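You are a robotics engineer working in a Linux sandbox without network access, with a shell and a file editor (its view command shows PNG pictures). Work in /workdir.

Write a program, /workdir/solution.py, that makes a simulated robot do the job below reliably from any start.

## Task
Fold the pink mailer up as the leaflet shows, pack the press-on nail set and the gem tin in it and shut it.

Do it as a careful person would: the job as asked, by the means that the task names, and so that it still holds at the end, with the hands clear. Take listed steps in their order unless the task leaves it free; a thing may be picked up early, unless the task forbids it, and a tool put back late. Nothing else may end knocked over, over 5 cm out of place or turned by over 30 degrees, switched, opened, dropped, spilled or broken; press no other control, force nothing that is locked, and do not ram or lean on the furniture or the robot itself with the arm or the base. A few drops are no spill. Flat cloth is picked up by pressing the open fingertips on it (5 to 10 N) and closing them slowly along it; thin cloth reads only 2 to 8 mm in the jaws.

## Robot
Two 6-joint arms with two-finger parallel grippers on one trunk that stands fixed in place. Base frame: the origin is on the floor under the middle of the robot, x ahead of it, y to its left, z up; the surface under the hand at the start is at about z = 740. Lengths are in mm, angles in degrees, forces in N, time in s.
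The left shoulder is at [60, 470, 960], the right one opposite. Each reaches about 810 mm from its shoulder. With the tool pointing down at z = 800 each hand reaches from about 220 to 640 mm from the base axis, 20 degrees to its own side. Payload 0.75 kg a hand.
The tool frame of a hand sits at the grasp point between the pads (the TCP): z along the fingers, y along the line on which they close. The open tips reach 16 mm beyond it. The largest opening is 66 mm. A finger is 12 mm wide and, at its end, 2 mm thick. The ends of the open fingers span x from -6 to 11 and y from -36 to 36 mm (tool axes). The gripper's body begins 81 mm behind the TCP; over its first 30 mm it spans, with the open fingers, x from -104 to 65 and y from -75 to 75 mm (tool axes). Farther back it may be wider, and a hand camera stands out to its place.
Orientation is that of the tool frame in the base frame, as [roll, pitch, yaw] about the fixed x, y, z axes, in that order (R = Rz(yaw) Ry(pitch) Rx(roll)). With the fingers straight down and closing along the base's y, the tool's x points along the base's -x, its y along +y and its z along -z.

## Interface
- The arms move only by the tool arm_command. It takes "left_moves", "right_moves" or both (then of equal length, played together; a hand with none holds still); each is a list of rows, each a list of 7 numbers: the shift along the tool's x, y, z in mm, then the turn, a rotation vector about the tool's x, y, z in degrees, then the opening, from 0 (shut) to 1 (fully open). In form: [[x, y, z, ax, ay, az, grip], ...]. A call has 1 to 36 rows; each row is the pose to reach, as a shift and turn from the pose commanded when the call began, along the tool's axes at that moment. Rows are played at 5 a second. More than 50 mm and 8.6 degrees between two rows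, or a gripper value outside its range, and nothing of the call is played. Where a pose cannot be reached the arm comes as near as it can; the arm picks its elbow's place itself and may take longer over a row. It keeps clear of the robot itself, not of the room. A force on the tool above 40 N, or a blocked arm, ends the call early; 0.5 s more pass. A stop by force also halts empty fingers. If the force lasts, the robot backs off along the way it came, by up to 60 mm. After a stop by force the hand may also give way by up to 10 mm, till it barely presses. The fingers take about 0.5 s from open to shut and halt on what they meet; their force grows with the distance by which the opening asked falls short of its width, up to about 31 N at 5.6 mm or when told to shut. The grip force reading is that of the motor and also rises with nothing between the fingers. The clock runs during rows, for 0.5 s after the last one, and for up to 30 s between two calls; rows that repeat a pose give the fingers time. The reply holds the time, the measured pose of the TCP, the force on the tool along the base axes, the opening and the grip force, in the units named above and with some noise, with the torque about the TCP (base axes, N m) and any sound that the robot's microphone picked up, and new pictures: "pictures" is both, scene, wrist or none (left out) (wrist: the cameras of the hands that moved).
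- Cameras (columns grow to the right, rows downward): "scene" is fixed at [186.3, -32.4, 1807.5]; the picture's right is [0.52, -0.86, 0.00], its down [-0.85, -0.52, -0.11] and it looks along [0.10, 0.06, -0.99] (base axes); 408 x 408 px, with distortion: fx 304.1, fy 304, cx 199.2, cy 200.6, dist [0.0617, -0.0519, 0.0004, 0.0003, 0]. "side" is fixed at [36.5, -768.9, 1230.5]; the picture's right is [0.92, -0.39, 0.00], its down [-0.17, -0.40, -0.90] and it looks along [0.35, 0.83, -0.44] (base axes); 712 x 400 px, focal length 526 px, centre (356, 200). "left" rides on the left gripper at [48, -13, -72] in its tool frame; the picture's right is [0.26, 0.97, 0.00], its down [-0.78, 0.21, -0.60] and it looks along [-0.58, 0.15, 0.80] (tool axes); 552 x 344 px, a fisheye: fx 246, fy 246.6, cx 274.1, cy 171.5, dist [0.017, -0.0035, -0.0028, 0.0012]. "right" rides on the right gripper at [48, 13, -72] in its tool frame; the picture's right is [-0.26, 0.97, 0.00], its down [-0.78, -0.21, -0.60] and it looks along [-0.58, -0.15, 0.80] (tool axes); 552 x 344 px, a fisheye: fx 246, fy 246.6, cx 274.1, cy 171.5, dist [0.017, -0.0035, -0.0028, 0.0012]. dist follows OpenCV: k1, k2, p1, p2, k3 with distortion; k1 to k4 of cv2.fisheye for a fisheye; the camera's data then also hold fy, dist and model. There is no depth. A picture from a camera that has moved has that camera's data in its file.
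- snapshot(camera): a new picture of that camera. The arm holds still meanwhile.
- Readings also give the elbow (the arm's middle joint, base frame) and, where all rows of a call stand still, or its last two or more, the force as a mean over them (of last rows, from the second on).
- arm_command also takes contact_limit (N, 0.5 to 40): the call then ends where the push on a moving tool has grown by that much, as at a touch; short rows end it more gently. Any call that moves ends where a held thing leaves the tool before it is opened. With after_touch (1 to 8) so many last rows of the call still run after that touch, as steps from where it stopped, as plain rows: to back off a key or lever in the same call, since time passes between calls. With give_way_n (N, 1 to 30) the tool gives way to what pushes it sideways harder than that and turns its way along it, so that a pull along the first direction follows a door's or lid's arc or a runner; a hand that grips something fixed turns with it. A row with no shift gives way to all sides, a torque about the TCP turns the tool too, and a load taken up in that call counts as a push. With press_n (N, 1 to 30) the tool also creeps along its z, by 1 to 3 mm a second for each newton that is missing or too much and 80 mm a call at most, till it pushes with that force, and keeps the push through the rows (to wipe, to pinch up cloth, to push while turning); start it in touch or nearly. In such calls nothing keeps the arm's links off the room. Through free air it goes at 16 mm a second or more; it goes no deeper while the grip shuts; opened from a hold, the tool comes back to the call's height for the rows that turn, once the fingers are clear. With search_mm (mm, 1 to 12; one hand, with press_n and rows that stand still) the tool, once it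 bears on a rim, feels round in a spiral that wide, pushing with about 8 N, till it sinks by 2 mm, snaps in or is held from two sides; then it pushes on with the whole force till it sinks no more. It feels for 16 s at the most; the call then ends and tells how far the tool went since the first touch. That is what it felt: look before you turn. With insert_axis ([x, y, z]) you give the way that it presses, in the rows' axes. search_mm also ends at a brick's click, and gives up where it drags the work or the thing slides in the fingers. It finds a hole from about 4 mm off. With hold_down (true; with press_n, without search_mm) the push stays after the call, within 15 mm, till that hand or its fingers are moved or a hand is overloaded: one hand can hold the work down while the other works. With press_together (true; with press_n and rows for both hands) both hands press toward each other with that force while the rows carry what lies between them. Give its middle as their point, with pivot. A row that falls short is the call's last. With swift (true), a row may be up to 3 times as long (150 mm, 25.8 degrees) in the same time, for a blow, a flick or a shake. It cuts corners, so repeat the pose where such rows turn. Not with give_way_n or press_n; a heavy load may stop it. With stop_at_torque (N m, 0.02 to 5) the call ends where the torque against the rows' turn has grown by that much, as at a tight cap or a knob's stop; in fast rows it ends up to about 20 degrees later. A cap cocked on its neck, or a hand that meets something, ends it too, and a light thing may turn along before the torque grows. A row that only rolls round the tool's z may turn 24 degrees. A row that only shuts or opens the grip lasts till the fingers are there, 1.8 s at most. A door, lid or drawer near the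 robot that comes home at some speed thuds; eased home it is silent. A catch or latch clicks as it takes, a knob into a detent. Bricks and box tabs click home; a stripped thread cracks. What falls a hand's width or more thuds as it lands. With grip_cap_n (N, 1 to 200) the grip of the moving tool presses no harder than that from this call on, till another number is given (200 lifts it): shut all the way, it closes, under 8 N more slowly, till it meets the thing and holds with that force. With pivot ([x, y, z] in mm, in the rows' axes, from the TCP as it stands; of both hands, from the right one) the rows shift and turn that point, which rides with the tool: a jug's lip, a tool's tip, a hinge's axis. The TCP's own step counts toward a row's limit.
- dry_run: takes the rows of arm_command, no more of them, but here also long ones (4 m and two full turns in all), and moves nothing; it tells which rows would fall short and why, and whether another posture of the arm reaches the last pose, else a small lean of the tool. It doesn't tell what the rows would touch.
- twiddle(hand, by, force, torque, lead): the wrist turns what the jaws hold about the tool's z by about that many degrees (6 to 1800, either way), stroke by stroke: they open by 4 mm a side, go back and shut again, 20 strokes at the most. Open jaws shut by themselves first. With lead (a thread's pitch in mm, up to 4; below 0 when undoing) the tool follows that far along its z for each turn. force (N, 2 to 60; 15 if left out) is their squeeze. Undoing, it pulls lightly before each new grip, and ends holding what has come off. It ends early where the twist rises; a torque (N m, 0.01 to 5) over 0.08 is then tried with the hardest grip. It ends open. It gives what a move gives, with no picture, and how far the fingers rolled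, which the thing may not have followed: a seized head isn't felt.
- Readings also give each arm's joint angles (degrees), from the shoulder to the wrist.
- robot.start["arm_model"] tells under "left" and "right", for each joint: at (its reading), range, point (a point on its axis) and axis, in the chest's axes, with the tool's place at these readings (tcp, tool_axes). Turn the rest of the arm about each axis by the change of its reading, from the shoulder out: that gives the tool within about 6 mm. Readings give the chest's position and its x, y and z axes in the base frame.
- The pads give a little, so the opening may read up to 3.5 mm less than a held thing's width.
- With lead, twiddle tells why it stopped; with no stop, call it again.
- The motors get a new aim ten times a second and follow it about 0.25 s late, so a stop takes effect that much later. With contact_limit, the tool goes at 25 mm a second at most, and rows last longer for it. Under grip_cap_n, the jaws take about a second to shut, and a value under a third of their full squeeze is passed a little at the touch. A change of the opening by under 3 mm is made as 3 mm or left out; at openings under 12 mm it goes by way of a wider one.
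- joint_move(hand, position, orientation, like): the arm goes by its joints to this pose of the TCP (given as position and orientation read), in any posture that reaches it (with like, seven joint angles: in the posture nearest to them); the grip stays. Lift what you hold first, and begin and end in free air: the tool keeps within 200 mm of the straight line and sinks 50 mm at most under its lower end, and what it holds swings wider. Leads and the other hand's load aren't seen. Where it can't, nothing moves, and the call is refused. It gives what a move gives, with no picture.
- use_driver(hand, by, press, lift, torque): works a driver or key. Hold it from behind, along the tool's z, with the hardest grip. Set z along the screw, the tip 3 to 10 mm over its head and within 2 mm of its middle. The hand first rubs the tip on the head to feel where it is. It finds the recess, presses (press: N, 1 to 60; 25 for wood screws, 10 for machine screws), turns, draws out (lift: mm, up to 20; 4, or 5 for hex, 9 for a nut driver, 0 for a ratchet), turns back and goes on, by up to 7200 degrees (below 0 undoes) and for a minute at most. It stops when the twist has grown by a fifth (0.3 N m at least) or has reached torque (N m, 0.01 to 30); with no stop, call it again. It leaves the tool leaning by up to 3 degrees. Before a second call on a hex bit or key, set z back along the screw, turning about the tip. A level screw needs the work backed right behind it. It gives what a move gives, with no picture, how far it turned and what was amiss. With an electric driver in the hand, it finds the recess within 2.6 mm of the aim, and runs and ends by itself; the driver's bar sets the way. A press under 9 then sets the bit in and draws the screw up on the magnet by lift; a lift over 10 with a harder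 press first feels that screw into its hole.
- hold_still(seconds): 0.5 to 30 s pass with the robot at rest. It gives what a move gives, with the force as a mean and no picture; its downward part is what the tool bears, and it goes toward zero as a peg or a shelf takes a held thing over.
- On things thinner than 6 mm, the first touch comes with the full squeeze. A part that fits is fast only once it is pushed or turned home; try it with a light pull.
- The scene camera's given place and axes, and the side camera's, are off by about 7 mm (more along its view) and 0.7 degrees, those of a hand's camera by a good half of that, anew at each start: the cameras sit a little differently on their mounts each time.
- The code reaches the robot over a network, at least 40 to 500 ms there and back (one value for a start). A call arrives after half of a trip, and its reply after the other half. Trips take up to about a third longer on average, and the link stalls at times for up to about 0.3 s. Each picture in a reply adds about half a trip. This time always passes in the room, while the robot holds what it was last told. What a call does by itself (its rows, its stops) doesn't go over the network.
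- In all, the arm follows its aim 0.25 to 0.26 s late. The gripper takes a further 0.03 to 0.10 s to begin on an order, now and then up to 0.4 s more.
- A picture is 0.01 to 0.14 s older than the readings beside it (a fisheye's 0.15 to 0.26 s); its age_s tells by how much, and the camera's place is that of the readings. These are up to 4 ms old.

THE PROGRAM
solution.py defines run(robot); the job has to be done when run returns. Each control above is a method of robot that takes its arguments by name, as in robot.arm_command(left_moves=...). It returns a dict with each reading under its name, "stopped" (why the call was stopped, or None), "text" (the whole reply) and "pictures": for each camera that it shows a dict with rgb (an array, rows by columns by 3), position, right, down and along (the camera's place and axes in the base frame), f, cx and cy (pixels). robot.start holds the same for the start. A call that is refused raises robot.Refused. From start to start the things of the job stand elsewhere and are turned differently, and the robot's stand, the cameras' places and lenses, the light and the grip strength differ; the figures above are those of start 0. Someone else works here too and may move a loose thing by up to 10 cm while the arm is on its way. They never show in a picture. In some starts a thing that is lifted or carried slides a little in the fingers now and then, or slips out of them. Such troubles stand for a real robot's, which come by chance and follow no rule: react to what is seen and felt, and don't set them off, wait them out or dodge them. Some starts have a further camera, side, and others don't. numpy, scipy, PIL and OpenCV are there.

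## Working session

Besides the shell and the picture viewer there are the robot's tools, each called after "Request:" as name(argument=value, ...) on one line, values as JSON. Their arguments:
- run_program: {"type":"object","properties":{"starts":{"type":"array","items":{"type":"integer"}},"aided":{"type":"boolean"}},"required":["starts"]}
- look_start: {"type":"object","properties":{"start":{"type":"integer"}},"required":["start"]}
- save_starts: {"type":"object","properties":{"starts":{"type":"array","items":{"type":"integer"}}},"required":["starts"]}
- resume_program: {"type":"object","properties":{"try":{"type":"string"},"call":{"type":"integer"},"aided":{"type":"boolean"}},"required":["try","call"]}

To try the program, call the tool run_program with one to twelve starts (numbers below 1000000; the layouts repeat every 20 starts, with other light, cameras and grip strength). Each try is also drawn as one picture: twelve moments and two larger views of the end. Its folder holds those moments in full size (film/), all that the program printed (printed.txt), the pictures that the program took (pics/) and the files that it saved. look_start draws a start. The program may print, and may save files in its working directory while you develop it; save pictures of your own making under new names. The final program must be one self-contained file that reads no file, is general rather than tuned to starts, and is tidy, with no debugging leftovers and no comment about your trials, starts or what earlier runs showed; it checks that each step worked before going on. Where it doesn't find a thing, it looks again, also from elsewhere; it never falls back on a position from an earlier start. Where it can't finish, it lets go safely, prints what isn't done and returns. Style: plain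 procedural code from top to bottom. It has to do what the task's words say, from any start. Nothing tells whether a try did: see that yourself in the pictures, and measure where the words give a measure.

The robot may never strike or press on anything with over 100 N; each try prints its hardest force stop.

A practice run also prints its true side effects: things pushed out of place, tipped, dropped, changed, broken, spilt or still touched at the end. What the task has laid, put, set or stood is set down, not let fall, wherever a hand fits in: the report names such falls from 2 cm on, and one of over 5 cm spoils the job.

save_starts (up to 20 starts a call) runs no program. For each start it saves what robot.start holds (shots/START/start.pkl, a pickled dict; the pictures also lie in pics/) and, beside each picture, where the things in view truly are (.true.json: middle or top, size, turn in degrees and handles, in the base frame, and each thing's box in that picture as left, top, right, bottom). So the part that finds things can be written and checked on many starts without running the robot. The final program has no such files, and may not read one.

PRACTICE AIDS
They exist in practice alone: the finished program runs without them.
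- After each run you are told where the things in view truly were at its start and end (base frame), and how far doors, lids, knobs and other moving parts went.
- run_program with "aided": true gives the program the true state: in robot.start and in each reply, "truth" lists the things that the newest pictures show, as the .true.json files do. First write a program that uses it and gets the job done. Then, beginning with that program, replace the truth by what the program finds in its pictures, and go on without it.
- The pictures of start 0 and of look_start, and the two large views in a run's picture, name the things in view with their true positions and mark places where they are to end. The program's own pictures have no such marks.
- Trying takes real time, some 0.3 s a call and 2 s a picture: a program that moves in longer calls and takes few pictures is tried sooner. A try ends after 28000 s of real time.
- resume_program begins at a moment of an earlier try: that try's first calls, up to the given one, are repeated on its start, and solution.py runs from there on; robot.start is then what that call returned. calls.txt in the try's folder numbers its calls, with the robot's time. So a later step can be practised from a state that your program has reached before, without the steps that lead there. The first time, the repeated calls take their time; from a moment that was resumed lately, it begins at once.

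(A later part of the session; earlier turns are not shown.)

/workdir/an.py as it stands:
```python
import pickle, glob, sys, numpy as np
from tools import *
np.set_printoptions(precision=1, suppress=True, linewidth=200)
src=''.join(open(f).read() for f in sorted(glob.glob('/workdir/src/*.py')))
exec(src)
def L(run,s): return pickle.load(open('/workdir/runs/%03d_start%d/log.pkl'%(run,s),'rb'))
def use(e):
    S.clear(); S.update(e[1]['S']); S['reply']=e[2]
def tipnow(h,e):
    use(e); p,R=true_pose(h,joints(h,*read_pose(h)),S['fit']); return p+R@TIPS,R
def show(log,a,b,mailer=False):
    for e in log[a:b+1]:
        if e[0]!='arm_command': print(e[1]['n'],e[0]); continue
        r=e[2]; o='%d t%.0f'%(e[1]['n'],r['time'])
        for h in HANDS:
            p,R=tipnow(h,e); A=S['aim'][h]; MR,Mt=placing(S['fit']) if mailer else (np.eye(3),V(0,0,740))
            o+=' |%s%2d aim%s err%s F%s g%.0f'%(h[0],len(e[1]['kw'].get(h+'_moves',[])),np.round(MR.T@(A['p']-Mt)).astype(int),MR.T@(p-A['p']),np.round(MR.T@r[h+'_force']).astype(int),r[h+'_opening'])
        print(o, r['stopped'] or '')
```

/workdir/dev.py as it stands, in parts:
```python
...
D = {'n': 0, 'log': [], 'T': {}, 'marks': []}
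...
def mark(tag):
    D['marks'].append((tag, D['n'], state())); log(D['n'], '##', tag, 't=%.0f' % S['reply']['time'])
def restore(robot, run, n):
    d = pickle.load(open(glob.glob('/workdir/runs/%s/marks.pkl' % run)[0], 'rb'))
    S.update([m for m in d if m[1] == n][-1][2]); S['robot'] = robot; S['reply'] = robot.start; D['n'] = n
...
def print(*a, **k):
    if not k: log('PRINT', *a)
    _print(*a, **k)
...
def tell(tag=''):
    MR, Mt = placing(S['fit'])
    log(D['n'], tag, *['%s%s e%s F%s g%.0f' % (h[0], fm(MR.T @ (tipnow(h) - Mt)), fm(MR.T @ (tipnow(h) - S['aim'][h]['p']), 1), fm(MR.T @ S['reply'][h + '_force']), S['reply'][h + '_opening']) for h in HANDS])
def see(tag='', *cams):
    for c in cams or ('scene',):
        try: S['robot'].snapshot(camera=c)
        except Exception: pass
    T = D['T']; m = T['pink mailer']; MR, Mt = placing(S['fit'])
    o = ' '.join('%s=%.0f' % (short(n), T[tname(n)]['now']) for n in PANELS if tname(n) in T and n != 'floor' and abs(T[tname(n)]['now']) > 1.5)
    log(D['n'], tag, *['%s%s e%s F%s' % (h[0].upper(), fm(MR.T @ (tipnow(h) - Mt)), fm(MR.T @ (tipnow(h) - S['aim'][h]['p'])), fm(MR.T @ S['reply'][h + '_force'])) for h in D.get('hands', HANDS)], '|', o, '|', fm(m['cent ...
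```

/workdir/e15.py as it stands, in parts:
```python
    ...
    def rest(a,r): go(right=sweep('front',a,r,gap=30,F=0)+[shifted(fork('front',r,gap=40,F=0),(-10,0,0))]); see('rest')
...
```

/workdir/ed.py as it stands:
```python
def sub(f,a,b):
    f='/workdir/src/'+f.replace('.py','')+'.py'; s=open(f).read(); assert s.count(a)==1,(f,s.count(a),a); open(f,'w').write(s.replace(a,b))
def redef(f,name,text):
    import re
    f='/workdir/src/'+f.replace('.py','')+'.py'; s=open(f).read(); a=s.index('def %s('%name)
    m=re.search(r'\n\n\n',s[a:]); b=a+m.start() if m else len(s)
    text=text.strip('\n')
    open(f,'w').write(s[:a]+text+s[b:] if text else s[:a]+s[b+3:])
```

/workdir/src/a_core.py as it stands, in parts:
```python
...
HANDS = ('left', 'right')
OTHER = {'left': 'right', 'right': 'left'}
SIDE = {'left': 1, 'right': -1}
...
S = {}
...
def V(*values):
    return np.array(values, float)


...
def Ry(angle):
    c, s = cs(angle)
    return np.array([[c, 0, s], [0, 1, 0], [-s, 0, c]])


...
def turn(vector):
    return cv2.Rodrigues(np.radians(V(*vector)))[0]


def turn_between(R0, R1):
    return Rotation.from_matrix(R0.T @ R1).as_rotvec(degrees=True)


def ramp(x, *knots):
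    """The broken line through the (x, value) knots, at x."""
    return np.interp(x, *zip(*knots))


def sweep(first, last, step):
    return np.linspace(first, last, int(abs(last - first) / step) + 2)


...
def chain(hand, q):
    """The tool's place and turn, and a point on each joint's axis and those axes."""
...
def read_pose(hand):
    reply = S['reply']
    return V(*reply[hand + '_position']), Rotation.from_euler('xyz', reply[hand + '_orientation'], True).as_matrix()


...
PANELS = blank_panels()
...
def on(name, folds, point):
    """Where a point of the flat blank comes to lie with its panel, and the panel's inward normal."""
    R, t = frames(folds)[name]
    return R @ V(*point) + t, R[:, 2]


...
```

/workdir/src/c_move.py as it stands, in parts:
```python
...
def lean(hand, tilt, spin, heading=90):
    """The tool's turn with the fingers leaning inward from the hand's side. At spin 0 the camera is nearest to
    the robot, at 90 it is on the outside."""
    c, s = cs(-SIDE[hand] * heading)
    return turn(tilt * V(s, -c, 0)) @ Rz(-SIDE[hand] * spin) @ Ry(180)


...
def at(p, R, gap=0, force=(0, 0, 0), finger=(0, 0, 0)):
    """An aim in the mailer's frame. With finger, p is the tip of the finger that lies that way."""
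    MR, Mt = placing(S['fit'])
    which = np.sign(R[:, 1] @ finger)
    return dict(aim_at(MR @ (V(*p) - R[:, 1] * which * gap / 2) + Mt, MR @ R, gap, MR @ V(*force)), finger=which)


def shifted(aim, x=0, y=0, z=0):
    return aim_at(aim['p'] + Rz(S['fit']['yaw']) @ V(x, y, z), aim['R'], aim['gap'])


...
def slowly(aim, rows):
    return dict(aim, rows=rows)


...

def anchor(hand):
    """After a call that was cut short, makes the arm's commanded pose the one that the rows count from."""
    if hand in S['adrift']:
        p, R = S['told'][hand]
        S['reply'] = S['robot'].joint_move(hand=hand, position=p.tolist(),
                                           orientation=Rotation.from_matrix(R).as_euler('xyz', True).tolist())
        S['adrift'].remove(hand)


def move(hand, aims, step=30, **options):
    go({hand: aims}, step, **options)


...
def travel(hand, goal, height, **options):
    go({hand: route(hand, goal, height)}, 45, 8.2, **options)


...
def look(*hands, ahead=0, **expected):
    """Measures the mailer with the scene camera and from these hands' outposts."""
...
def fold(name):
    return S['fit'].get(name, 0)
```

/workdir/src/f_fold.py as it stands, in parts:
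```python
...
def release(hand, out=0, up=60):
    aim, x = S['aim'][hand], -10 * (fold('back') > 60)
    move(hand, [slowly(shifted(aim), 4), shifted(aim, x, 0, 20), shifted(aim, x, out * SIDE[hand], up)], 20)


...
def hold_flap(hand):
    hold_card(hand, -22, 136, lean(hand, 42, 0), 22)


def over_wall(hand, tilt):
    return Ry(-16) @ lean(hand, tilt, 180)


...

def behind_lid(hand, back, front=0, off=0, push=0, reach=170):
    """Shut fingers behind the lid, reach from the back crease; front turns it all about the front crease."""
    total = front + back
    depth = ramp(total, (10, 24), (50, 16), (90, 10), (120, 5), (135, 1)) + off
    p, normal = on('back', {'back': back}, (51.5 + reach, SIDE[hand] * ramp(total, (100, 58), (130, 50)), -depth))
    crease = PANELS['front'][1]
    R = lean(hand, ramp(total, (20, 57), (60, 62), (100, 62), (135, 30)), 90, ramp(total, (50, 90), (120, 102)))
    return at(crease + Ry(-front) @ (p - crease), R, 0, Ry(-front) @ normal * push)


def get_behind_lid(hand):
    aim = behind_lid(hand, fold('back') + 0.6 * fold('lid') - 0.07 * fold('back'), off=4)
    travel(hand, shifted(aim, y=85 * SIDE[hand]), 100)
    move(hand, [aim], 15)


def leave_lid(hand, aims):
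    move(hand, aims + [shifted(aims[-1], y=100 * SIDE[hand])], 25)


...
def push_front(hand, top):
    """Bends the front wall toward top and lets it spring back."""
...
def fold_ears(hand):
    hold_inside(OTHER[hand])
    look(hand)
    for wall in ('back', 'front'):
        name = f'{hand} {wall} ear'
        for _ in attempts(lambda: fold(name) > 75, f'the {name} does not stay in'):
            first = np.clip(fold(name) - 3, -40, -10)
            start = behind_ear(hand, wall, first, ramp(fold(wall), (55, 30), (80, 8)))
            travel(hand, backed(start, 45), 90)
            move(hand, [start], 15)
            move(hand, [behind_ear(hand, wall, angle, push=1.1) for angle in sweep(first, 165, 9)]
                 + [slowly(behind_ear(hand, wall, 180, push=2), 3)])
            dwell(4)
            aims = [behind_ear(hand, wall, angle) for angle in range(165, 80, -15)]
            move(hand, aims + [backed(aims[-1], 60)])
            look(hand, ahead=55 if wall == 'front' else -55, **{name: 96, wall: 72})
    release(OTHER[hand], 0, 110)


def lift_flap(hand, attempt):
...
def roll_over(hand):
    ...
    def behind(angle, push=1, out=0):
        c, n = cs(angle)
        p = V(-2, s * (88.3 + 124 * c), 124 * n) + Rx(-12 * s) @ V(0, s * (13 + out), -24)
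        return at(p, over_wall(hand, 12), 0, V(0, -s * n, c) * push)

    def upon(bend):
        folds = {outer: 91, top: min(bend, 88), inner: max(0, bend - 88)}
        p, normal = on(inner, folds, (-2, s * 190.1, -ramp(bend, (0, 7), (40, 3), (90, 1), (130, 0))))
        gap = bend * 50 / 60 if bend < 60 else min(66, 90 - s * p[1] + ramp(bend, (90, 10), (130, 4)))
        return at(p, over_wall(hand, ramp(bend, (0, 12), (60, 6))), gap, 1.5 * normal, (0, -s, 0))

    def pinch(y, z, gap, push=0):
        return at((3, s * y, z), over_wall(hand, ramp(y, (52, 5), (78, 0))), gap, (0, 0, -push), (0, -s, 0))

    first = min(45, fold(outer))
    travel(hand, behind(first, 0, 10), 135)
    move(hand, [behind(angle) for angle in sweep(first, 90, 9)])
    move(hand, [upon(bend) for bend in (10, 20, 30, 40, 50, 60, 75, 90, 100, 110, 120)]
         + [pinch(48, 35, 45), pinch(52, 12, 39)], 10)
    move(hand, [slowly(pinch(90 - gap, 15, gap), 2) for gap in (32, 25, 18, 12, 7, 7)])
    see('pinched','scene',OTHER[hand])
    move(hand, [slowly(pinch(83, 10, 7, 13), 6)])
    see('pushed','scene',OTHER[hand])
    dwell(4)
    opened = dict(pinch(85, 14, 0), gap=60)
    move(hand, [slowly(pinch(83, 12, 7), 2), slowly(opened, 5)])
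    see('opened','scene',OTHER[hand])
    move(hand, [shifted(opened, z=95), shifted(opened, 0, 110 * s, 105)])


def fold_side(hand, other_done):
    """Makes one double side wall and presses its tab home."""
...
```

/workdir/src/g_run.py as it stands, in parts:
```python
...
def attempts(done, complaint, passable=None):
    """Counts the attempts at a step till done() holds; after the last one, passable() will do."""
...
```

```bash
cd /workdir && cat > /tmp/p.py <<'EOF'
import sys; sys.path.insert(0,'/workdir')
from ed import *
redef('c_move','anchor','''
def anchor(hand):
    """After a call that was cut short, finds the arm's commanded pose anew from where the arm comes to rest."""
    if hand in S['adrift']:
        S['adrift'].remove(hand)
        home = S['aim'][hand]
        for share, way in ((1, V(1, 1, 1)), (1, V(1, 1, 1)), (1 / 2, V(-1, -1, -1)), (1 / 3, V(1, -1, 1)), (1 / 4, V(-1, 1, -1))):
            move(hand, [shifted(home, *15 * way), slowly(home, 3)])
            (p, R), (p0, R0), told = read_pose(hand), chain(hand, S['joints'][hand])[:2], S['told'][hand]
            S['told'][hand] = told[0] + share * (p - p0), told[1] @ turn(share * turn_between(R0, R))
''')
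sub('f_fold','''def behind_lid(hand, back, front=0, off=0, push=0, reach=170):
    """Shut fingers behind the lid, reach from the back crease; front turns it all about the front crease."""
    total = front + back
    depth = ramp(total, (10, 24), (50, 16), (90, 10), (120, 5), (135, 1)) + off
    p, normal = on('back', {'back': back}, (51.5 + reach, SIDE[hand] * ramp(total, (100, 58), (130, 50)), -depth))
''','''def slant():
    """The angle of the back wall and the lid, taken as one flat board."""
    return fold('back') + 0.6 * fold('lid')


def behind_lid(hand, back, front=0, off=0, push=0, reach=170):
    """Shut fingers behind the lid, reach from the back crease; front turns it all about the front crease."""
    total = front + back
    depth = ramp(total, (10, 24), (50, 16), (90, 10), (120, 5), (135, 1)) + off
    p, normal = on('back', {'back': back}, (51.5 + reach, SIDE[hand] * ramp(total, (100, 58), (130, 50)), -depth))
''')
sub('f_fold',"fold('back') + 0.6 * fold('lid') - 0.07 * fold('back')","slant() - 0.07 * fold('back')")
sub('f_fold','''    release(OTHER[hand], 0, 110)
''','''    release(OTHER[hand], 0, 110)
    look(*HANDS)
''')
EOF
python3 /tmp/p.py; cat > x2.py <<'EOF'
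def main(robot):
    restore(robot,'073_start11',283); hand='right'
    S['adrift'].add('left'); tell('before'); look(*HANDS); tell('after')
    move('left',[shifted(S['aim']['left'],-40,30,20)]); tell('a')
    move('left',[shifted(S['aim']['left'],70,-30,-40)]); tell('b')
    hold_flap(OTHER[hand]); look(hand); mark('held')
    get_behind_lid(hand); D['hands']=[hand]
    move(hand, [behind_lid(hand, angle, push=0.5) for angle in sweep(fold('back'), 84, 5)], 20)
    for a in (84,87,89,91,93):
        move(hand,[slowly(behind_lid(hand,a,push=0.5),3)]); see('at %d'%a)
        move(hand,[slowly(behind_lid(hand,a-5),3)]); see(' off')
EOF
./mk x2.py; ./lg 073 '' 200 | head -30
```

```text
== 073_start11
209 see sr (394 -10 -8)e(-3.2 1.8 0.0) f=77/75 b=96/96 lbe=-30/-37 rbe=-35/-37 d0.01
210 ## drag [390.   0.   0.] t=567
217 see slr (392 -2 -1)e(-2.7 1.1 -0.2) d0.01
217 ## fold_ears left t=581
222 see sl (392 -2 -1)e(-2.6 1.2 -0.2) d0.01
232 see sl (392 -2 -1)e(-2.8 1.3 -0.2) b=78/79 l=4/1 lbe=93/100 d0.01
240 see sl (392 -2 -1)e(-2.6 0.9 -0.4) f=76/75 lfe=96/100 lbe=93/100 d0.02
241 ## fold_ears right t=665
242 SHORT left hand  row 29 (row 29: the arm would meet the other arm; short by 34.0 mm and 0 x11
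259 see slr (393 -1 -1)e(-2.9 2.3 -0.2) lbe=94/100 d0.01
264 see sr (400 -6 -1)e(-2.3 2.2 0.7) lbe=95/100 d0.01
274 see sr (400 -6 -1)e(-2.3 2.0 0.6) b=72/73 lbe=97/100 rbe=92/100 d0.01
282 see sr (402 -6 -1)e(-1.1 1.3 0.1) f=84/78 rfe=96/96 rbe=92/100 d0.04
283 ## stand_upright right t=773
289 see sr (404 -6 -1)e(-0.9 1.7 0.6) lfe=98/92 rbe=92/100 d0.00
300 see sr (403 -7 -1)e(-2.3 1.2 0.6) f=92/91 b=91/93 lfe=98/92 rbe=92/100 d0.00
301 ## side t=824
306 see sl (404 -7 -1)e(-1.9 0.8 0.7) lfe=98/92 rbe=92/100 d0.01
315 see sl (409 -9 -3)e(-2.5 1.3 0.5) lfe=98/92 low=26/54 lwt=18/23 liw=0/8 rbe=92/100 d0.02
319 see sl (410 -6 -3)e(-2.4 2.6 0.7) lfe=98/92 low=27/54 lwt=19/14 liw=0/8 rbe=92/100 d0.01
324 see sl (410 -7 -3)e(-2.4 1.8 0.6) lfe=98/92 low=26/54 lwt=19/14 liw=0/8 rbe=92/100 d0.01
330 pinched L(-5 84 4) e(-8 -3 -11) F(6 -11 0) R(14 -91 3) e(4 -4 -1) F(-3 -3 22) | f=81 b=82 lfe=90 lbe=90 low=90 lwt=69 liw=111 lwi=11 rfe=96 rbe=100 | (417 -11 741) -6.0
333 pushed L(-5 84 4) e(-8 -3 -6) F(-0 -3 20) R(14 -91 2) e(4 -4 -2) F(-2 -4 21) | f=81 b=82 lfe=90 lbe=90 low=90 lwt=69 liw=111 lwi=11 rfe=96 rbe=100 | (417 -11 741) -6.0
337 opened L(-6 88 3) e(-9 3 -11) F(-7 7 1) R(14 -91 3) e(4 -3 -1) F(-3 -3 21) | f=80 b=82 lfe=89 lbe=89 low=88 lwt=63 liw=95 lwi=11 rfe=96 rbe=100 | (417 -11 741) -6.0
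341 see sl (416 -7 -6)e(-0.8 4.3 0.3) l=2/-1 lfe=98/89 lbe=99/89 low=52/51 lwt=68/44 liw=92/65 lwi=0/6 rbe=92/100 d0.02
Traceback (most recent call last):
  File "solution.py", line 1409, in run
    try: (globals().get('main') or real_run)(spy)
  File "solution.py", line 1449, in main
```

Request:
resume_program(try="073_start11", call=283, aided=true)

```text
start 11: the program ran to its end; ended at 819 s after 39 calls; force stops 0; side effects: order box left side is still touched; picture: runs/074_start11/film.png
truly, at the start (base frame, mm): pink mailer middle [355.0, -54.0, 741.0], turned -56.0 degrees; press-on nail set middle [300.0, -265.0, 748.0], turned 140.0 degrees; pink mailer inside top [358.0, -52.0, 743.0], turned -56.0 degrees; gem tin middle [278.0, 295.0, 748.0], turned -71.0 degrees; pink mailer left back ear middle [361.0, 79.0, 741.0], turned to 0.0 degrees (shut 90.0, open 0.0); pink mailer left inner wall middle [252.0, 97.0, 741.0], turned to -0.0 degrees (shut 90.0, open 0.0); pink mailer left wall top middle [270.0, 70.0, 741.0], turned to -0.0 degrees (shut 90.0, open 0.0); pink mailer left outer wall middle [289.0, 43.0, 741.0], turned to -0.0 degrees (shut 90.0, open 0.0); pink mailer left lid wing middle [433.0, 117.0, 741.0], turned to 0.0 degrees (shut 90.0, open 0.0); pink mailer right front ear middle [349.0, -188.0, 741.0], turned to -0.0 degrees (shut 90.0, open 0.0); pink mailer right outer wall middle [421.0, -152.0, 741.0], turned to -0.0 degrees (shut 90.0, open 0.0); pink mailer right wall top middle [440.0, -179.0, 741.0], turned to -0.0 degrees (shut 90.0, open 0.0); pink mailer right inner wall middle [458.0, -206.0, 741.0], turned to -0.0 degrees (shut 90.0, open 0.0); pink mailer back wall middle [422.0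, -9.0, 741.0], turned to -0.0 degrees (shut 90.0, open 0.0); pink mailer left front ear middle [229.0, -10.0, 741.0], turned to -0.0 degrees (shut 90.0, open 0.0); pink mailer front wall middle [288.0, -100.0, 741.0], turned to 0.0 degrees (shut 90.0, open 0.0)
truly, at the end (base frame, mm): pink mailer middle [403.0, -5.0, 742.0], turned -92.0 degrees; press-on nail set middle [317.0, -359.0, 748.0], turned 137.0 degrees; pink mailer inside top [407.0, -5.0, 743.0], turned -92.0 degrees; gem tin middle [278.0, 295.0, 748.0], turned -71.0 degrees; pink mailer left wall top middle [407.0, 146.0, 741.0], turned to 0.4 degrees (shut 90.0, open 0.0); pink mailer left outer wall middle [406.0, 113.0, 741.0], turned to -0.0 degrees (shut 90.0, open 0.0); pink mailer left inner wall middle [408.0, 178.0, 742.0], turned to 0.0 degrees (shut 90.0, open 0.0); pink mailer left front ear middle [370.0, 80.0, 774.0], turned to 92.1 degrees (shut 90.0, open 0.0); pink mailer tuck flap middle [448.0, -6.0, 926.0], turned to 1.2 degrees (shut 90.0, open 0.0); pink mailer right lid wing middle [449.0, -105.0, 851.0], turned to -1.0 degrees (shut 90.0, open 0.0); pink mailer left back ear middle [433.0, 75.0, 769.0], turned to 100.1 degrees (shut 90.0, open 0.0); pink mailer lid middle [451.0, -7.0, 850.0], turned to 0.3 degrees (shut 90.0, open 0.0); pink mailer left lid wing middle [453.0, 92.0, 851.0], turned to 1.2 degrees (shut 90.0, open 0.0); pink mailer front wall middle [346.0, -4.0, 770.0], turned to 78.5 degrees (shut 90.0, open 0.0); pink mailer right back ear middle [429.0, -87.0, 769.0], turned to 100.3 degrees (shut 90.0, open 0.0); pink mailer back wall middle [453.0, -7.0, 771.0], turned to 91.6 degrees (shut 90.0, open 0.0)
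truly, parts that move: pink mailer left back ear turns from 90 (shut) to 0 (open) degrees: 0 at the start, -67 to 172 on the way, 100.1 at the end; pink mailer left inner wall turns from 90 (shut) to 0 (open) degrees: -0 at the start, -0 to -0 on the way, 0 at the end; pink mailer left wall top turns from 90 (shut) to 0 (open) degrees: -0 at the start, -0.1 to 0.6 on the way, 0.4 at the end; pink mailer left outer wall turns from 90 (shut) to 0 (open) degrees: -0 at the start, -0.1 to 0.6 on the way, -0 at the end; pink mailer left lid wing turns from 90 (shut) to 0 (open) degrees: 0 at the start, -0.4 to 1.2 on the way, 1.2 at the end; pink mailer right front ear turns from 90 (shut) to 0 (open) degrees: -0 at the start, -46 to 164.7 on the way, 95.6 at the end; pink mailer right outer wall turns from 90 (shut) to 0 (open) degrees: -0 at the start, -0 to 0.7 on the way, 0 at the end; pink mailer right wall top turns from 90 (shut) to 0 (open) degrees: -0 at the start, -0.1 to -0 on the way, -0 at the end
```

```bash
cd /workdir && ./lg 074 | cut -c1-190
```

```text
== 074_start11
283 before l(-14 36 98) e(-5.0 3.7 -15.8) F(-1 1 -4) g0 r(51 -240 136) e(0.5 0.8 0.7) F(4 1 -3) g66
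292 see slr (401 -4 -1)e(-1.2 1.3 -0.0) lfe=97/92 rbe=93/100 d0.01
292 after l(0 240 137) e(-0.4 1.7 1.8) F(-8 5 0) g66 r(0 -243 135) e(-1.5 -0.7 -0.4) F(5 2 -2) g66
293 a l(-37 267 156) e(2.1 -0.8 1.3) F(8 -6 -1) g66 r(0 -243 135) e(-1.6 -0.7 -0.4) F(4 1 -1) g66
294 b l(29 238 116) e(-1.7 -0.5 1.1) F(-8 5 0) g66 r(0 -243 135) e(-1.7 -0.7 -0.3) F(5 1 -2) g66
299 see sr (402 -4 -1)e(-1.3 1.5 0.8) lfe=96/92 rbe=93/100 d0.00
299 ## held t=799
304 at 84 R(79 -57 165) e(-2 1 -4) F(9 5 -4) | f=78 b=84 lfe=92 lbe=100 rfe=96 rbe=100 | (403 -5 742) -2.0
306  off R(97 -58 163) e(0 0 -3) F(-11 -6 2) | f=78 b=84 lfe=92 lbe=100 rfe=96 rbe=100 | (403 -5 742) -2.0
308 at 87 R(71 -57 166) e(-2 1 -5) F(11 6 -4) | f=78 b=86 lfe=92 lbe=100 rfe=96 rbe=100 | (403 -5 742) -2.0
310  off R(89 -58 167) e(1 -0 -1) F(-11 -5 1) | f=78 b=86 lfe=92 lbe=100 rfe=96 rbe=100 | (403 -5 742) -2.0
312 at 89 R(64 -57 166) e(-3 1 -5) F(12 6 -5) | f=78 b=88 lfe=92 lbe=100 rfe=96 rbe=100 | (403 -5 742) -2.0
314  off R(81 -58 167) e(-0 -0 -2) F(-8 -4 2) | f=78 b=88 lfe=92 lbe=100 rfe=96 rbe=100 | (403 -5 742) -2.0
316 at 91 R(58 -58 167) e(-2 0 -4) F(11 6 -4) | f=78 b=90 lfe=92 lbe=100 rfe=96 rbe=100 | (403 -5 742) -2.0
318  off R(74 -58 168) e(-2 -0 -2) F(-11 -6 2) | f=78 b=90 lfe=92 lbe=100 rfe=96 rbe=100 | (403 -5 742) -2.0
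320 at 93 R(52 -57 168) e(-2 1 -4) F(11 5 -5) | f=78 b=92 lfe=92 lbe=100 rfe=96 rbe=100 | (403 -5 742) -2.0
322  off R(69 -58 169) e(-0 -0 -2) F(-9 -5 4) | f=78 b=92 lfe=92 lbe=100 rfe=96 rbe=100 | (403 -5 742) -2.0
```

```bash
cd /workdir && cat > /tmp/p.py <<'EOF'
import sys; sys.path.insert(0,'/workdir')
from ed import *
redef('f_fold','behind_lid','''
def behind_lid(hand, back, front=0, off=0, push=0, reach=170, way=1):
    """Shut fingers behind the lid, or with way -1 before it, reach from the back crease; front turns it all about
    the front crease."""
    total = front + back
    depth = way * (ramp(total, (10, 25.5), (50, 17.5), (90, 11.5), (120, 6.5), (135, 2.5)) + off) - 1.5
    p, normal = on('back', {'back': back}, (51.5 + reach, SIDE[hand] * ramp(total, (100, 58), (130, 50)), -depth))
    crease = PANELS['front'][1]
    R = lean(hand, ramp(total, (20, 57), (60, 62), (100, 62), (135, 30)), 90, 90 + way * ramp(total, (50, 0), (120, 12)))
    return at(crease + Ry(-front) @ (p - crease), R, 0, Ry(-front) @ normal * push * way)
''')
redef('f_fold','get_behind_lid','''
def get_behind_lid(hand, way=1):
    aim = behind_lid(hand, slant() - way * 0.07 * fold('back'), off=4, way=way)
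    travel(hand, shifted(aim, y=85 * SIDE[hand]), 100)
    move(hand, [aim], 15)
''')
redef('f_fold','stand_upright','''
def nudge_lid(hand, beyond):
    way = 1 if slant() < 89 else -1
    top = 89 + way * beyond
    get_behind_lid(hand, way)
    move(hand, [behind_lid(hand, angle, push=0.5, way=way) for angle in sweep(slant() - way * 4, top, 3)], 20)
    leave_lid(hand, [behind_lid(hand, top - way * 7, way=way)])


def stand_upright(hand):
    """Rights the front and the back wall. If they lean out, the ears block the side walls; if the lid leans in,
    its wings do."""
    hold_flap(OTHER[hand])
    look(hand)
    for attempt in attempts(lambda: fold('front') > 88, 'the front wall leans out', lambda: fold('front') > 84):
        push_front(hand, 96 + 2 * attempt)
        look(hand, front=89)
    for attempt in attempts(lambda: 87.3 < slant() < 91, 'the back wall is not upright', lambda: 85 < slant() < 92):
        nudge_lid(hand, 1 + attempt)
        look(hand, back=89, lid=0)
    release(OTHER[hand], 60)
''')
sub('f_fold',"return Ry(-16) @ lean(hand, tilt, 180)","return Ry(-19) @ lean(hand, tilt, 180)")
sub('f_fold',"return at((3, s * y, z), over_wall(hand, ramp(y, (52, 5), (78, 0)))","return at((7, s * y, z), over_wall(hand, ramp(y, (52, 5), (78, 0)))")
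sub('f_fold',"p = V(-2, s * (88.3 + 124 * c), 124 * n)","p = V(0, s * (88.3 + 124 * c), 124 * n)")
sub('f_fold',"(-2, s * 190.1,","(2, s * 190.1,")
sub('f_fold',"    see('pinched','scene',OTHER[hand])\n","")
sub('f_fold',"    see('pushed','scene',OTHER[hand])\n","")
sub('f_fold',"    see('opened','scene',OTHER[hand])\n","")
EOF
python3 /tmp/p.py; cat >> dev.py <<'EOF'
real_go = go
def go(plans, *a, **k):
    real_go(plans, *a, **k)
    if D.get('watch'):
        D['hands'] = [h for h in plans][:1]; see('w', 'scene', *D['watch'][1:])
EOF
cat > x2.py <<'EOF'
def main(robot):
    restore(robot,'074_start11',299); hand='right'
    nudge_lid(hand,5); look(hand,back=92,lid=0)
    for attempt in attempts(lambda: fold('front') > 88, 'the front wall leans out', lambda: fold('front') > 84):
        push_front(hand, 96 + 2 * attempt)
        look(hand, front=89)
    for attempt in attempts(lambda: 87.3 < slant() < 91, 'the back wall is not upright', lambda: 85 < slant() < 92):
        nudge_lid(hand, 1 + attempt)
        look(hand, back=89, lid=0)
    release(OTHER[hand], 60)
    def ro(hand, r=roll_over):
        mark('roll'); D['watch']=(1,); r(hand); D['watch']=None
    globals()['roll_over']=ro
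    mark('side'); fold_side('left', False)
    mark('side'); fold_side('right', True)
    mark('end')
EOF
./mk x2.py
```

```text
(no output)
```

Request:
resume_program(try="074_start11", call=299, aided=true)

```text
start 11: the program ran to its end; ended at 1129 s after 147 calls; force stops 0; side effects: order box left roll is still touched; picture: runs/075_start11/film.png
truly, at the start (base frame, mm): pink mailer middle [355.0, -54.0, 741.0], turned -56.0 degrees; press-on nail set middle [300.0, -265.0, 748.0], turned 140.0 degrees; pink mailer inside top [358.0, -52.0, 743.0], turned -56.0 degrees; gem tin middle [278.0, 295.0, 748.0], turned -71.0 degrees; pink mailer left back ear middle [361.0, 79.0, 741.0], turned to 0.0 degrees (shut 90.0, open 0.0); pink mailer left inner wall middle [252.0, 97.0, 741.0], turned to -0.0 degrees (shut 90.0, open 0.0); pink mailer left wall top middle [270.0, 70.0, 741.0], turned to -0.0 degrees (shut 90.0, open 0.0); pink mailer left outer wall middle [289.0, 43.0, 741.0], turned to -0.0 degrees (shut 90.0, open 0.0); pink mailer left lid wing middle [433.0, 117.0, 741.0], turned to 0.0 degrees (shut 90.0, open 0.0); pink mailer right front ear middle [349.0, -188.0, 741.0], turned to -0.0 degrees (shut 90.0, open 0.0); pink mailer right outer wall middle [421.0, -152.0, 741.0], turned to -0.0 degrees (shut 90.0, open 0.0); pink mailer right wall top middle [440.0, -179.0, 741.0], turned to -0.0 degrees (shut 90.0, open 0.0); pink mailer right inner wall middle [458.0, -206.0, 741.0], turned to -0.0 degrees (shut 90.0, open 0.0); pink mailer back wall middle [422.0, -9.0, 741.0], turned to -0.0 degrees (shut 90.0, open 0.0); pink mailer left front ear middle [229.0, -10.0, 741.0], turned to -0.0 degrees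 (shut 90.0, open 0.0); pink mailer front wall middle [288.0, -100.0, 741.0], turned to 0.0 degrees (shut 90.0, open 0.0)
truly, at the end (base frame, mm): pink mailer middle [406.0, -5.0, 742.0], turned -91.0 degrees; press-on nail set middle [317.0, -359.0, 748.0], turned 137.0 degrees; pink mailer inside top [410.0, -6.0, 743.0], turned -91.0 degrees; gem tin middle [278.0, 295.0, 748.0], turned -71.0 degrees; pink mailer left wall top middle [408.0, 79.0, 800.0], turned to 94.3 degrees (shut 90.0, open 0.0); pink mailer left inner wall middle [408.0, 76.0, 771.0], turned to 85.1 degrees (shut 90.0, open 0.0); pink mailer left outer wall middle [408.0, 83.0, 771.0], turned to 90.3 degrees (shut 90.0, open 0.0); pink mailer left back ear middle [437.0, 79.0, 769.0], turned to 90.0 degrees (shut 90.0, open 0.0); pink mailer left front ear middle [379.0, 80.0, 770.0], turned to 90.0 degrees (shut 90.0, open 0.0); pink mailer left lid wing middle [458.0, 92.0, 851.0], turned to 1.1 degrees (shut 90.0, open 0.0); pink mailer right lid wing middle [454.0, -105.0, 851.0], turned to -0.9 degrees (shut 90.0, open 0.0); pink mailer right wall top middle [404.0, -91.0, 800.0], turned to 94.3 degrees (shut 90.0, open 0.0); pink mailer lid middle [456.0, -7.0, 850.0], turned to 0.2 degrees (shut 90.0, open 0.0); pink mailer back wall middle [457.0, -7.0, 771.0], turned to 90.5 degrees (shut 90.0, open 0.0); pink mailer front wall middle [354.0, -4.0, 771.0], turned to 89.5 degrees (shut 90.0, open 0.0); pink mailer right outer wall middle [404.0, -94.0, 771.0], turned to 89.6 degrees (shut 90.0, open 0.0)
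truly, parts that move: pink mailer left back ear turns from 90 (shut) to 0 (open) degrees: 0 at the start, 0 to 100.1 on the way, 90 at the end; pink mailer left inner wall turns from 90 (shut) to 0 (open) degrees: -0 at the start, -1.1 to 110.3 on the way, 85.1 at the end; pink mailer left wall top turns from 90 (shut) to 0 (open) degrees: -0 at the start, -0.3 to 94.8 on the way, 94.3 at the end; pink mailer left outer wall turns from 90 (shut) to 0 (open) degrees: -0 at the start, -0 to 90.5 on the way, 90.3 at the end; pink mailer left lid wing turns from 90 (shut) to 0 (open) degrees: 0 at the start, 0 to 1.2 on the way, 1.1 at the end; pink mailer right front ear turns from 90 (shut) to 0 (open) degrees: -0 at the start, -0 to 95.6 on the way, 90 at the end; pink mailer right outer wall turns from 90 (shut) to 0 (open) degrees: -0 at the start, -0 to 90.5 on the way, 89.6 at the end; pink mailer right wall top turns from 90 (shut) to 0 (open) degrees: -0 at the start, -0 to 99 on the way, 94.3 at the end
```

```bash
cd /workdir && ./lg 075 | cut -c1-190
```

```text
== 075_start11
306 see sr (402 -4 -1)e(-1.2 1.3 0.7) b=92/93 l=2/0 lfe=96/92 rbe=93/100 d0.00
312 see sr (401 -4 -1)e(-2.3 1.1 -0.0) f=92/91 l=3/0 lfe=96/92 rbe=93/100 d0.00
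319 see sr (401 -4 -1)e(-2.3 1.4 0.0) b=88/90 l=3/0 lfe=96/92 rbe=93/100 d0.00
320 ## side t=848
325 see sl (401 -3 -1)e(-2.1 2.1 -0.0) lfe=96/92 rbe=93/100 d0.02
334 see sl (401 -3 -1)e(-1.9 1.7 -0.1) lfe=96/92 low=3/1 lwt=-4/-0 rbe=93/100 d0.01
343 see sl (401 -3 -1)e(-2.9 1.6 -0.1) lfe=96/92 low=2/0 lwt=4/2 liw=0/6 rbe=93/100 d0.01
352 see sl (401 -3 -1)e(-3.0 2.1 -0.1) lfe=96/92 low=37/73 lwt=10/13 liw=0/9 rbe=93/100 d0.02
356 see sl (402 -2 -1)e(-2.3 3.4 0.1) lfe=96/92 low=37/73 lwt=10/7 liw=0/9 rbe=93/100 d0.02
361 see sl (402 -2 -1)e(-2.3 2.5 0.0) lfe=96/92 low=37/73 lwt=10/7 liw=0/9 rbe=93/100 d0.02
361 ## roll t=948
363 w L(2 206 50) e(2 1 4) F(3 -1 4) | f=91 b=90 lfe=92 lbe=100 low=33 lwt=7 liw=9 rfe=96 rbe=100 | (404 -5 741) -1.0
365 w L(2 98 100) e(2 2 2) F(-5 9 1) | f=91 b=90 lfe=92 lbe=100 low=74 lwt=14 liw=16 rfe=96 rbe=100 | (404 -5 741) -1.0
367 w L(13 71 18) e(5 -1 8) F(0 -0 7) | f=91 b=91 lfe=93 lbe=96 low=90 lwt=14 liw=48 rfe=96 rbe=100 | (404 -5 741) -1.0
369 w L(11 84 19) e(4 -2 4) F(6 -9 1) | f=91 b=91 lfe=90 lbe=90 low=90 lwt=14 liw=110 rfe=96 rbe=100 | (404 -5 741) -1.0
370 heard: click
371 w L(11 84 17) e(4 -2 7) F(-0 -1 20) | f=91 b=91 lfe=90 lbe=90 low=90 lwt=81 liw=100 rfe=96 rbe=100 | (404 -5 741) -1.0
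374 w L(9 87 15) e(2 2 1) F(-4 7 0) | f=91 b=91 lfe=90 lbe=90 low=90 lwt=82 liw=97 rfe=96 rbe=100 | (404 -5 741) -1.0
376 w L(10 196 122) e(3 1 3) F(7 -8 -2) | f=91 b=91 lfe=90 lbe=90 low=90 lwt=82 liw=97 rfe=96 rbe=100 | (404 -5 741) -1.0
379 see sl (402 -3 -1)e(-2.0 2.3 0.0) f=88/91 lfe=96/90 lbe=102/90 low=88/90 lwt=65/82 liw=104/97 rbe=93/100 d0.03
384 see slr (402 -7 -0)e(-2.0 1.2 0.5) lfe=95/90 lbe=101/90 low=88/90 lwt=70/82 liw=96/97 rfe=95/77 rbe=93/99 d0.01
384 ## side t=987
389 see sr (402 -7 -0)e(-2.3 1.4 0.6) l=3/0 lfe=95/90 lbe=101/90 lwt=70/82 rfe=95/77 rbe=93/99 d0.01
398 see sr (402 -5 -0)e(-2.4 1.6 0.6) l=4/0 lfe=95/90 lbe=101/90 lwt=70/82 rfe=95/77 rbe=93/99 row=4/-0 rwt=11/30 riw=0/16 d0.01
407 see sr (401 -5 -0)e(-2.6 1.7 0.7) l=4/0 lfe=95/90 lbe=101/90 lwt=69/82 rfe=95/87 rbe=93/99 row=33/66 rwt=17/22 riw=0/12 d0.01
411 see sr (402 -6 -1)e(-2.9 1.6 0.5) l=4/0 lfe=95/90 lbe=101/90 lwt=69/82 rfe=95/87 rbe=93/99 row=33/66 rwt=18/22 riw=0/12 d0.01
416 see sr (402 -6 -1)e(-2.8 1.8 0.4) l=4/0 lfe=95/90 lbe=101/90 lwt=69/95 liw=96/84 rfe=95/87 rbe=93/99 row=32/66 rwt=18/12 riw=0/12 d0.01
416 ## roll t=1065
418 w R(-1 -211 39) e(-1 -0 1) F(2 0 3) | f=89 b=91 lfe=90 lbe=90 low=90 lwt=95 liw=84 rfe=87 rbe=99 row=29 rwt=12 riw=12 | (405 -8 742) -1.0
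420 w R(-0 -97 99) e(-0 -1 1) F(-6 -8 2) | f=89 b=91 lfe=90 lbe=90 low=90 lwt=95 liw=85 rfe=88 rbe=99 row=71 rwt=20 riw=20 | (405 -8 742) -1.0
422 w R(9 -71 15) e(2 1 5) F(-1 -2 7) | f=89 b=91 lfe=90 lbe=90 low=90 lwt=94 liw=85 rfe=90 rbe=93 row=90 rwt=99 riw=49 | (406 -8 742) -1.0
424 w R(6 -82 16) e(-1 4 1) F(5 8 -0) | f=89 b=91 lfe=90 lbe=90 low=90 lwt=94 liw=85 rfe=90 rbe=90 row=90 rwt=72 riw=108 | (406 -5 742) -1.0
426 w R(6 -82 15) e(-1 4 5) F(-0 1 20) | f=89 b=91 lfe=90 lbe=90 low=90 lwt=94 liw=85 rfe=90 rbe=90 row=90 rwt=75 riw=105 | (406 -5 741) -1.0
427 heard: click
429 w R(4 -86 13) e(-3 -1 -1) F(-4 -6 0) | f=89 b=91 lfe=90 lbe=90 low=90 lwt=94 liw=85 rfe=90 rbe=90 row=90 rwt=80 riw=99 | (406 -5 742) -1.0
431 w R(8 -195 119) e(1 -0 0) F(5 7 -2) | f=89 b=91 lfe=90 lbe=90 low=90 lwt=94 liw=85 rfe=90 rbe=90 row=90 rwt=80 riw=99 | (406 -5 742) -1.0
434 see sr (403 -4 -1)e(-3.1 0.9 -0.1) lfe=95/90 lbe=101/90 lwt=69/94 liw=96/85 rfe=95/90 row=86/90 rwt=80/80 riw=88/99 d0.01
Traceback (most recent call last):
  File "solution.py", line 1425, in run
    try: (globals().get('main') or real_run)(spy)
  File "solution.py", line 1477, in main
    mark('side'); fold_side('right', True)
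  File "solution.py", line 1202, in fold_side
    for attempt in attempts(lambda: S['clicks'] > other_done, f'the {hand} tab does not click home'):
  File "solution.py", line 1319, in attempts
    raise Unfinished(complaint)
<run_path>.Unfinished: the right tab does not click home
```

```bash
cd /workdir && python3 -c "
from an import *
l=L(75,11)
I={e[1]['n']:i for i,e in enumerate(l)}
for a,b in ((326,330),(335,339),(344,348),(390,394),(399,403)): show(l,I[a],I[b],True); print()
" | cut -c1-170
```

```text
326 t868 |l22 aim[-24 186  20] err[ 2.5 -2.4  3.3] F[ 2 -1  3] g66 |r 0 aim[ 10 -29   4] err[ 1.  -1.7 -1.6] F[ 0  3 21] g0 
327 t869 |l 6 aim[-24 186   0] err[ 2.5 -2.1  3.8] F[ 2 -1  4] g66 |r 0 aim[ 10 -29   4] err[ 1.  -1.7 -1.6] F[ 1  2 21] g0 
328 t873 |l15 aim[-24 179   9] err[-3.  -2.7  0.2] F[ 3  4 -7] g66 |r15 aim[ 10 -29   4] err[ 1.2 -1.7 -1.7] F[-3 -6 23] g0 
329 t875 |l 8 aim[-24 157  52] err[-1.2 -5.4  1.1] F[-1  3 -4] g66 |r 8 aim[ 10 -29   4] err[ 1.3 -1.7 -1.7] F[-3 -3 24] g0 
330 t878 |l14 aim[-13  70 110] err[0.5 0.2 1.5] F[-7 10 -1] g50 |r14 aim[ 10 -29   4] err[ 1.1 -1.7 -1.6] F[ 0 -2 21] g0 

335 t892 |l23 aim[-24 188  20] err[ 1.7 -1.   4.3] F[ 2 -1  2] g64 |r 0 aim[ 10 -28   4] err[ 1.2 -1.7 -1.6] F[-1  0 22] g0 
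336 t894 |l 6 aim[-24 188   0] err[ 2.2 -1.4  3.5] F[ 1 -1  3] g64 |r 0 aim[ 10 -28   4] err[ 1.2 -1.7 -1.6] F[-1  0 22] g0 
337 t897 |l15 aim[-24 179   9] err[-3.1 -1.3 -0. ] F[ 0  8 -6] g64 |r15 aim[ 10 -28   4] err[ 1.3 -1.8 -1.7] F[-5 -8 22] g0 
338 t899 |l 8 aim[-24 157  52] err[-3.3 -6.6  0.2] F[-1  1 -6] g64 |r 8 aim[ 10 -28   4] err[ 1.3 -1.7 -1.7] F[-2 -2 22] g0 
339 t903 |l14 aim[-13  70 110] err[1.3 0.7 1.1] F[-7 10  1] g50 |r14 aim[ 10 -28   4] err[ 1.2 -1.7 -1.6] F[ 0  3 21] g0 

344 t916 |l22 aim[-24 190  20] err[ 2.2 -2.4  5.7] F[2 0 4] g65 |r 0 aim[ 10 -28   4] err[ 1.2 -1.8 -1.6] F[ 1  2 22] g0 
345 t918 |l 6 aim[-24 190   0] err[ 2.  -2.2  3.3] F[ 1 -1  3] g65 |r 0 aim[ 10 -28   4] err[ 1.2 -1.8 -1.6] F[ 1  1 21] g0 
346 t921 |l15 aim[-24 179   8] err[-2.2 -4.7  2.6] F[-1  7 -6] g66 |r15 aim[ 10 -28   4] err[ 1.3 -1.8 -1.7] F[-4 -8 22] g0 
347 t924 |l 8 aim[-24 157  52] err[-1.2 -2.5 -0.7] F[-2  5 -5] g65 |r 8 aim[ 10 -28   4] err[ 1.3 -1.7 -1.7] F[-1 -2 22] g0 
348 t927 |l14 aim[-13  70 110] err[1.6 2.  0.6] F[-7 11  0] g50 |r14 aim[ 10 -28   4] err[ 1.2 -1.7 -1.7] F[-1 -1 21] g0 

390 t1006 |l 0 aim[10 28  4] err[ 4.5  3.1 -1.6] F[-1 -1 19] g0 |r23 aim[ -24 -186   20] err[-0.2  0.3  3.1] F[1 2 3] g66 
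391 t1007 |l 0 aim[10 28  4] err[ 4.5  3.1 -1.6] F[-1 -1 17] g0 |r 6 aim[ -24 -186    0] err[-0.5 -0.7  2.2] F[1 1 6] g66 
392 t1011 |l15 aim[10 28  4] err[ 4.5  3.2 -1.6] F[-2  6 20] g0 |r15 aim[ -24 -179    7] err[-3.1  2.3  0. ] F[ 3 -3 -6] g66 
393 t1013 |l 8 aim[10 28  4] err[ 4.4  3.1 -1.7] F[-3  5 20] g0 |r 8 aim[ -24 -157   50] err[-2.3 -1.9 -2.6] F[-1 -5 -4] g66 
394 t1017 |l14 aim[10 28  4] err[ 4.3  3.6 -1.5] F[ 2 -4 20] g0 |r14 aim[-13 -70 110] err[-1.  -0.2  0.6] F[-5 -8  1] g50 

399 t1030 |l 0 aim[10 27  4] err[ 4.2  3.7 -1.5] F[ 1 -3 19] g0 |r22 aim[ -24 -188   20] err[-0.9 -0.9  0.1] F[1 0 4] g64 
400 t1032 |l 0 aim[10 27  4] err[ 4.3  3.7 -1.5] F[ 2 -3 19] g0 |r 6 aim[ -24 -188    0] err[-1.3 -0.9  2. ] F[-1 -2  9] g64 
401 t1035 |l15 aim[10 27  4] err[ 4.4  3.6 -1.6] F[ 2  0 21] g0 |r15 aim[ -24 -179    7] err[-5.5 14.1  4.1] F[ 5  3 -6] g64 
402 t1038 |l 8 aim[10 27  4] err[ 4.3  3.7 -1.5] F[-4  5 20] g0 |r 8 aim[ -24 -157   50] err[-5.1  4.8 -2.5] F[ 1 -2 -6] g64 
403 t1041 |l14 aim[10 27  4] err[ 4.3  3.7 -1.5] F[ 2 -1 22] g0 |r14 aim[-13 -70 110] err[-0.7 -2.6  0. ] F[ -5 -10   1] g50 
```

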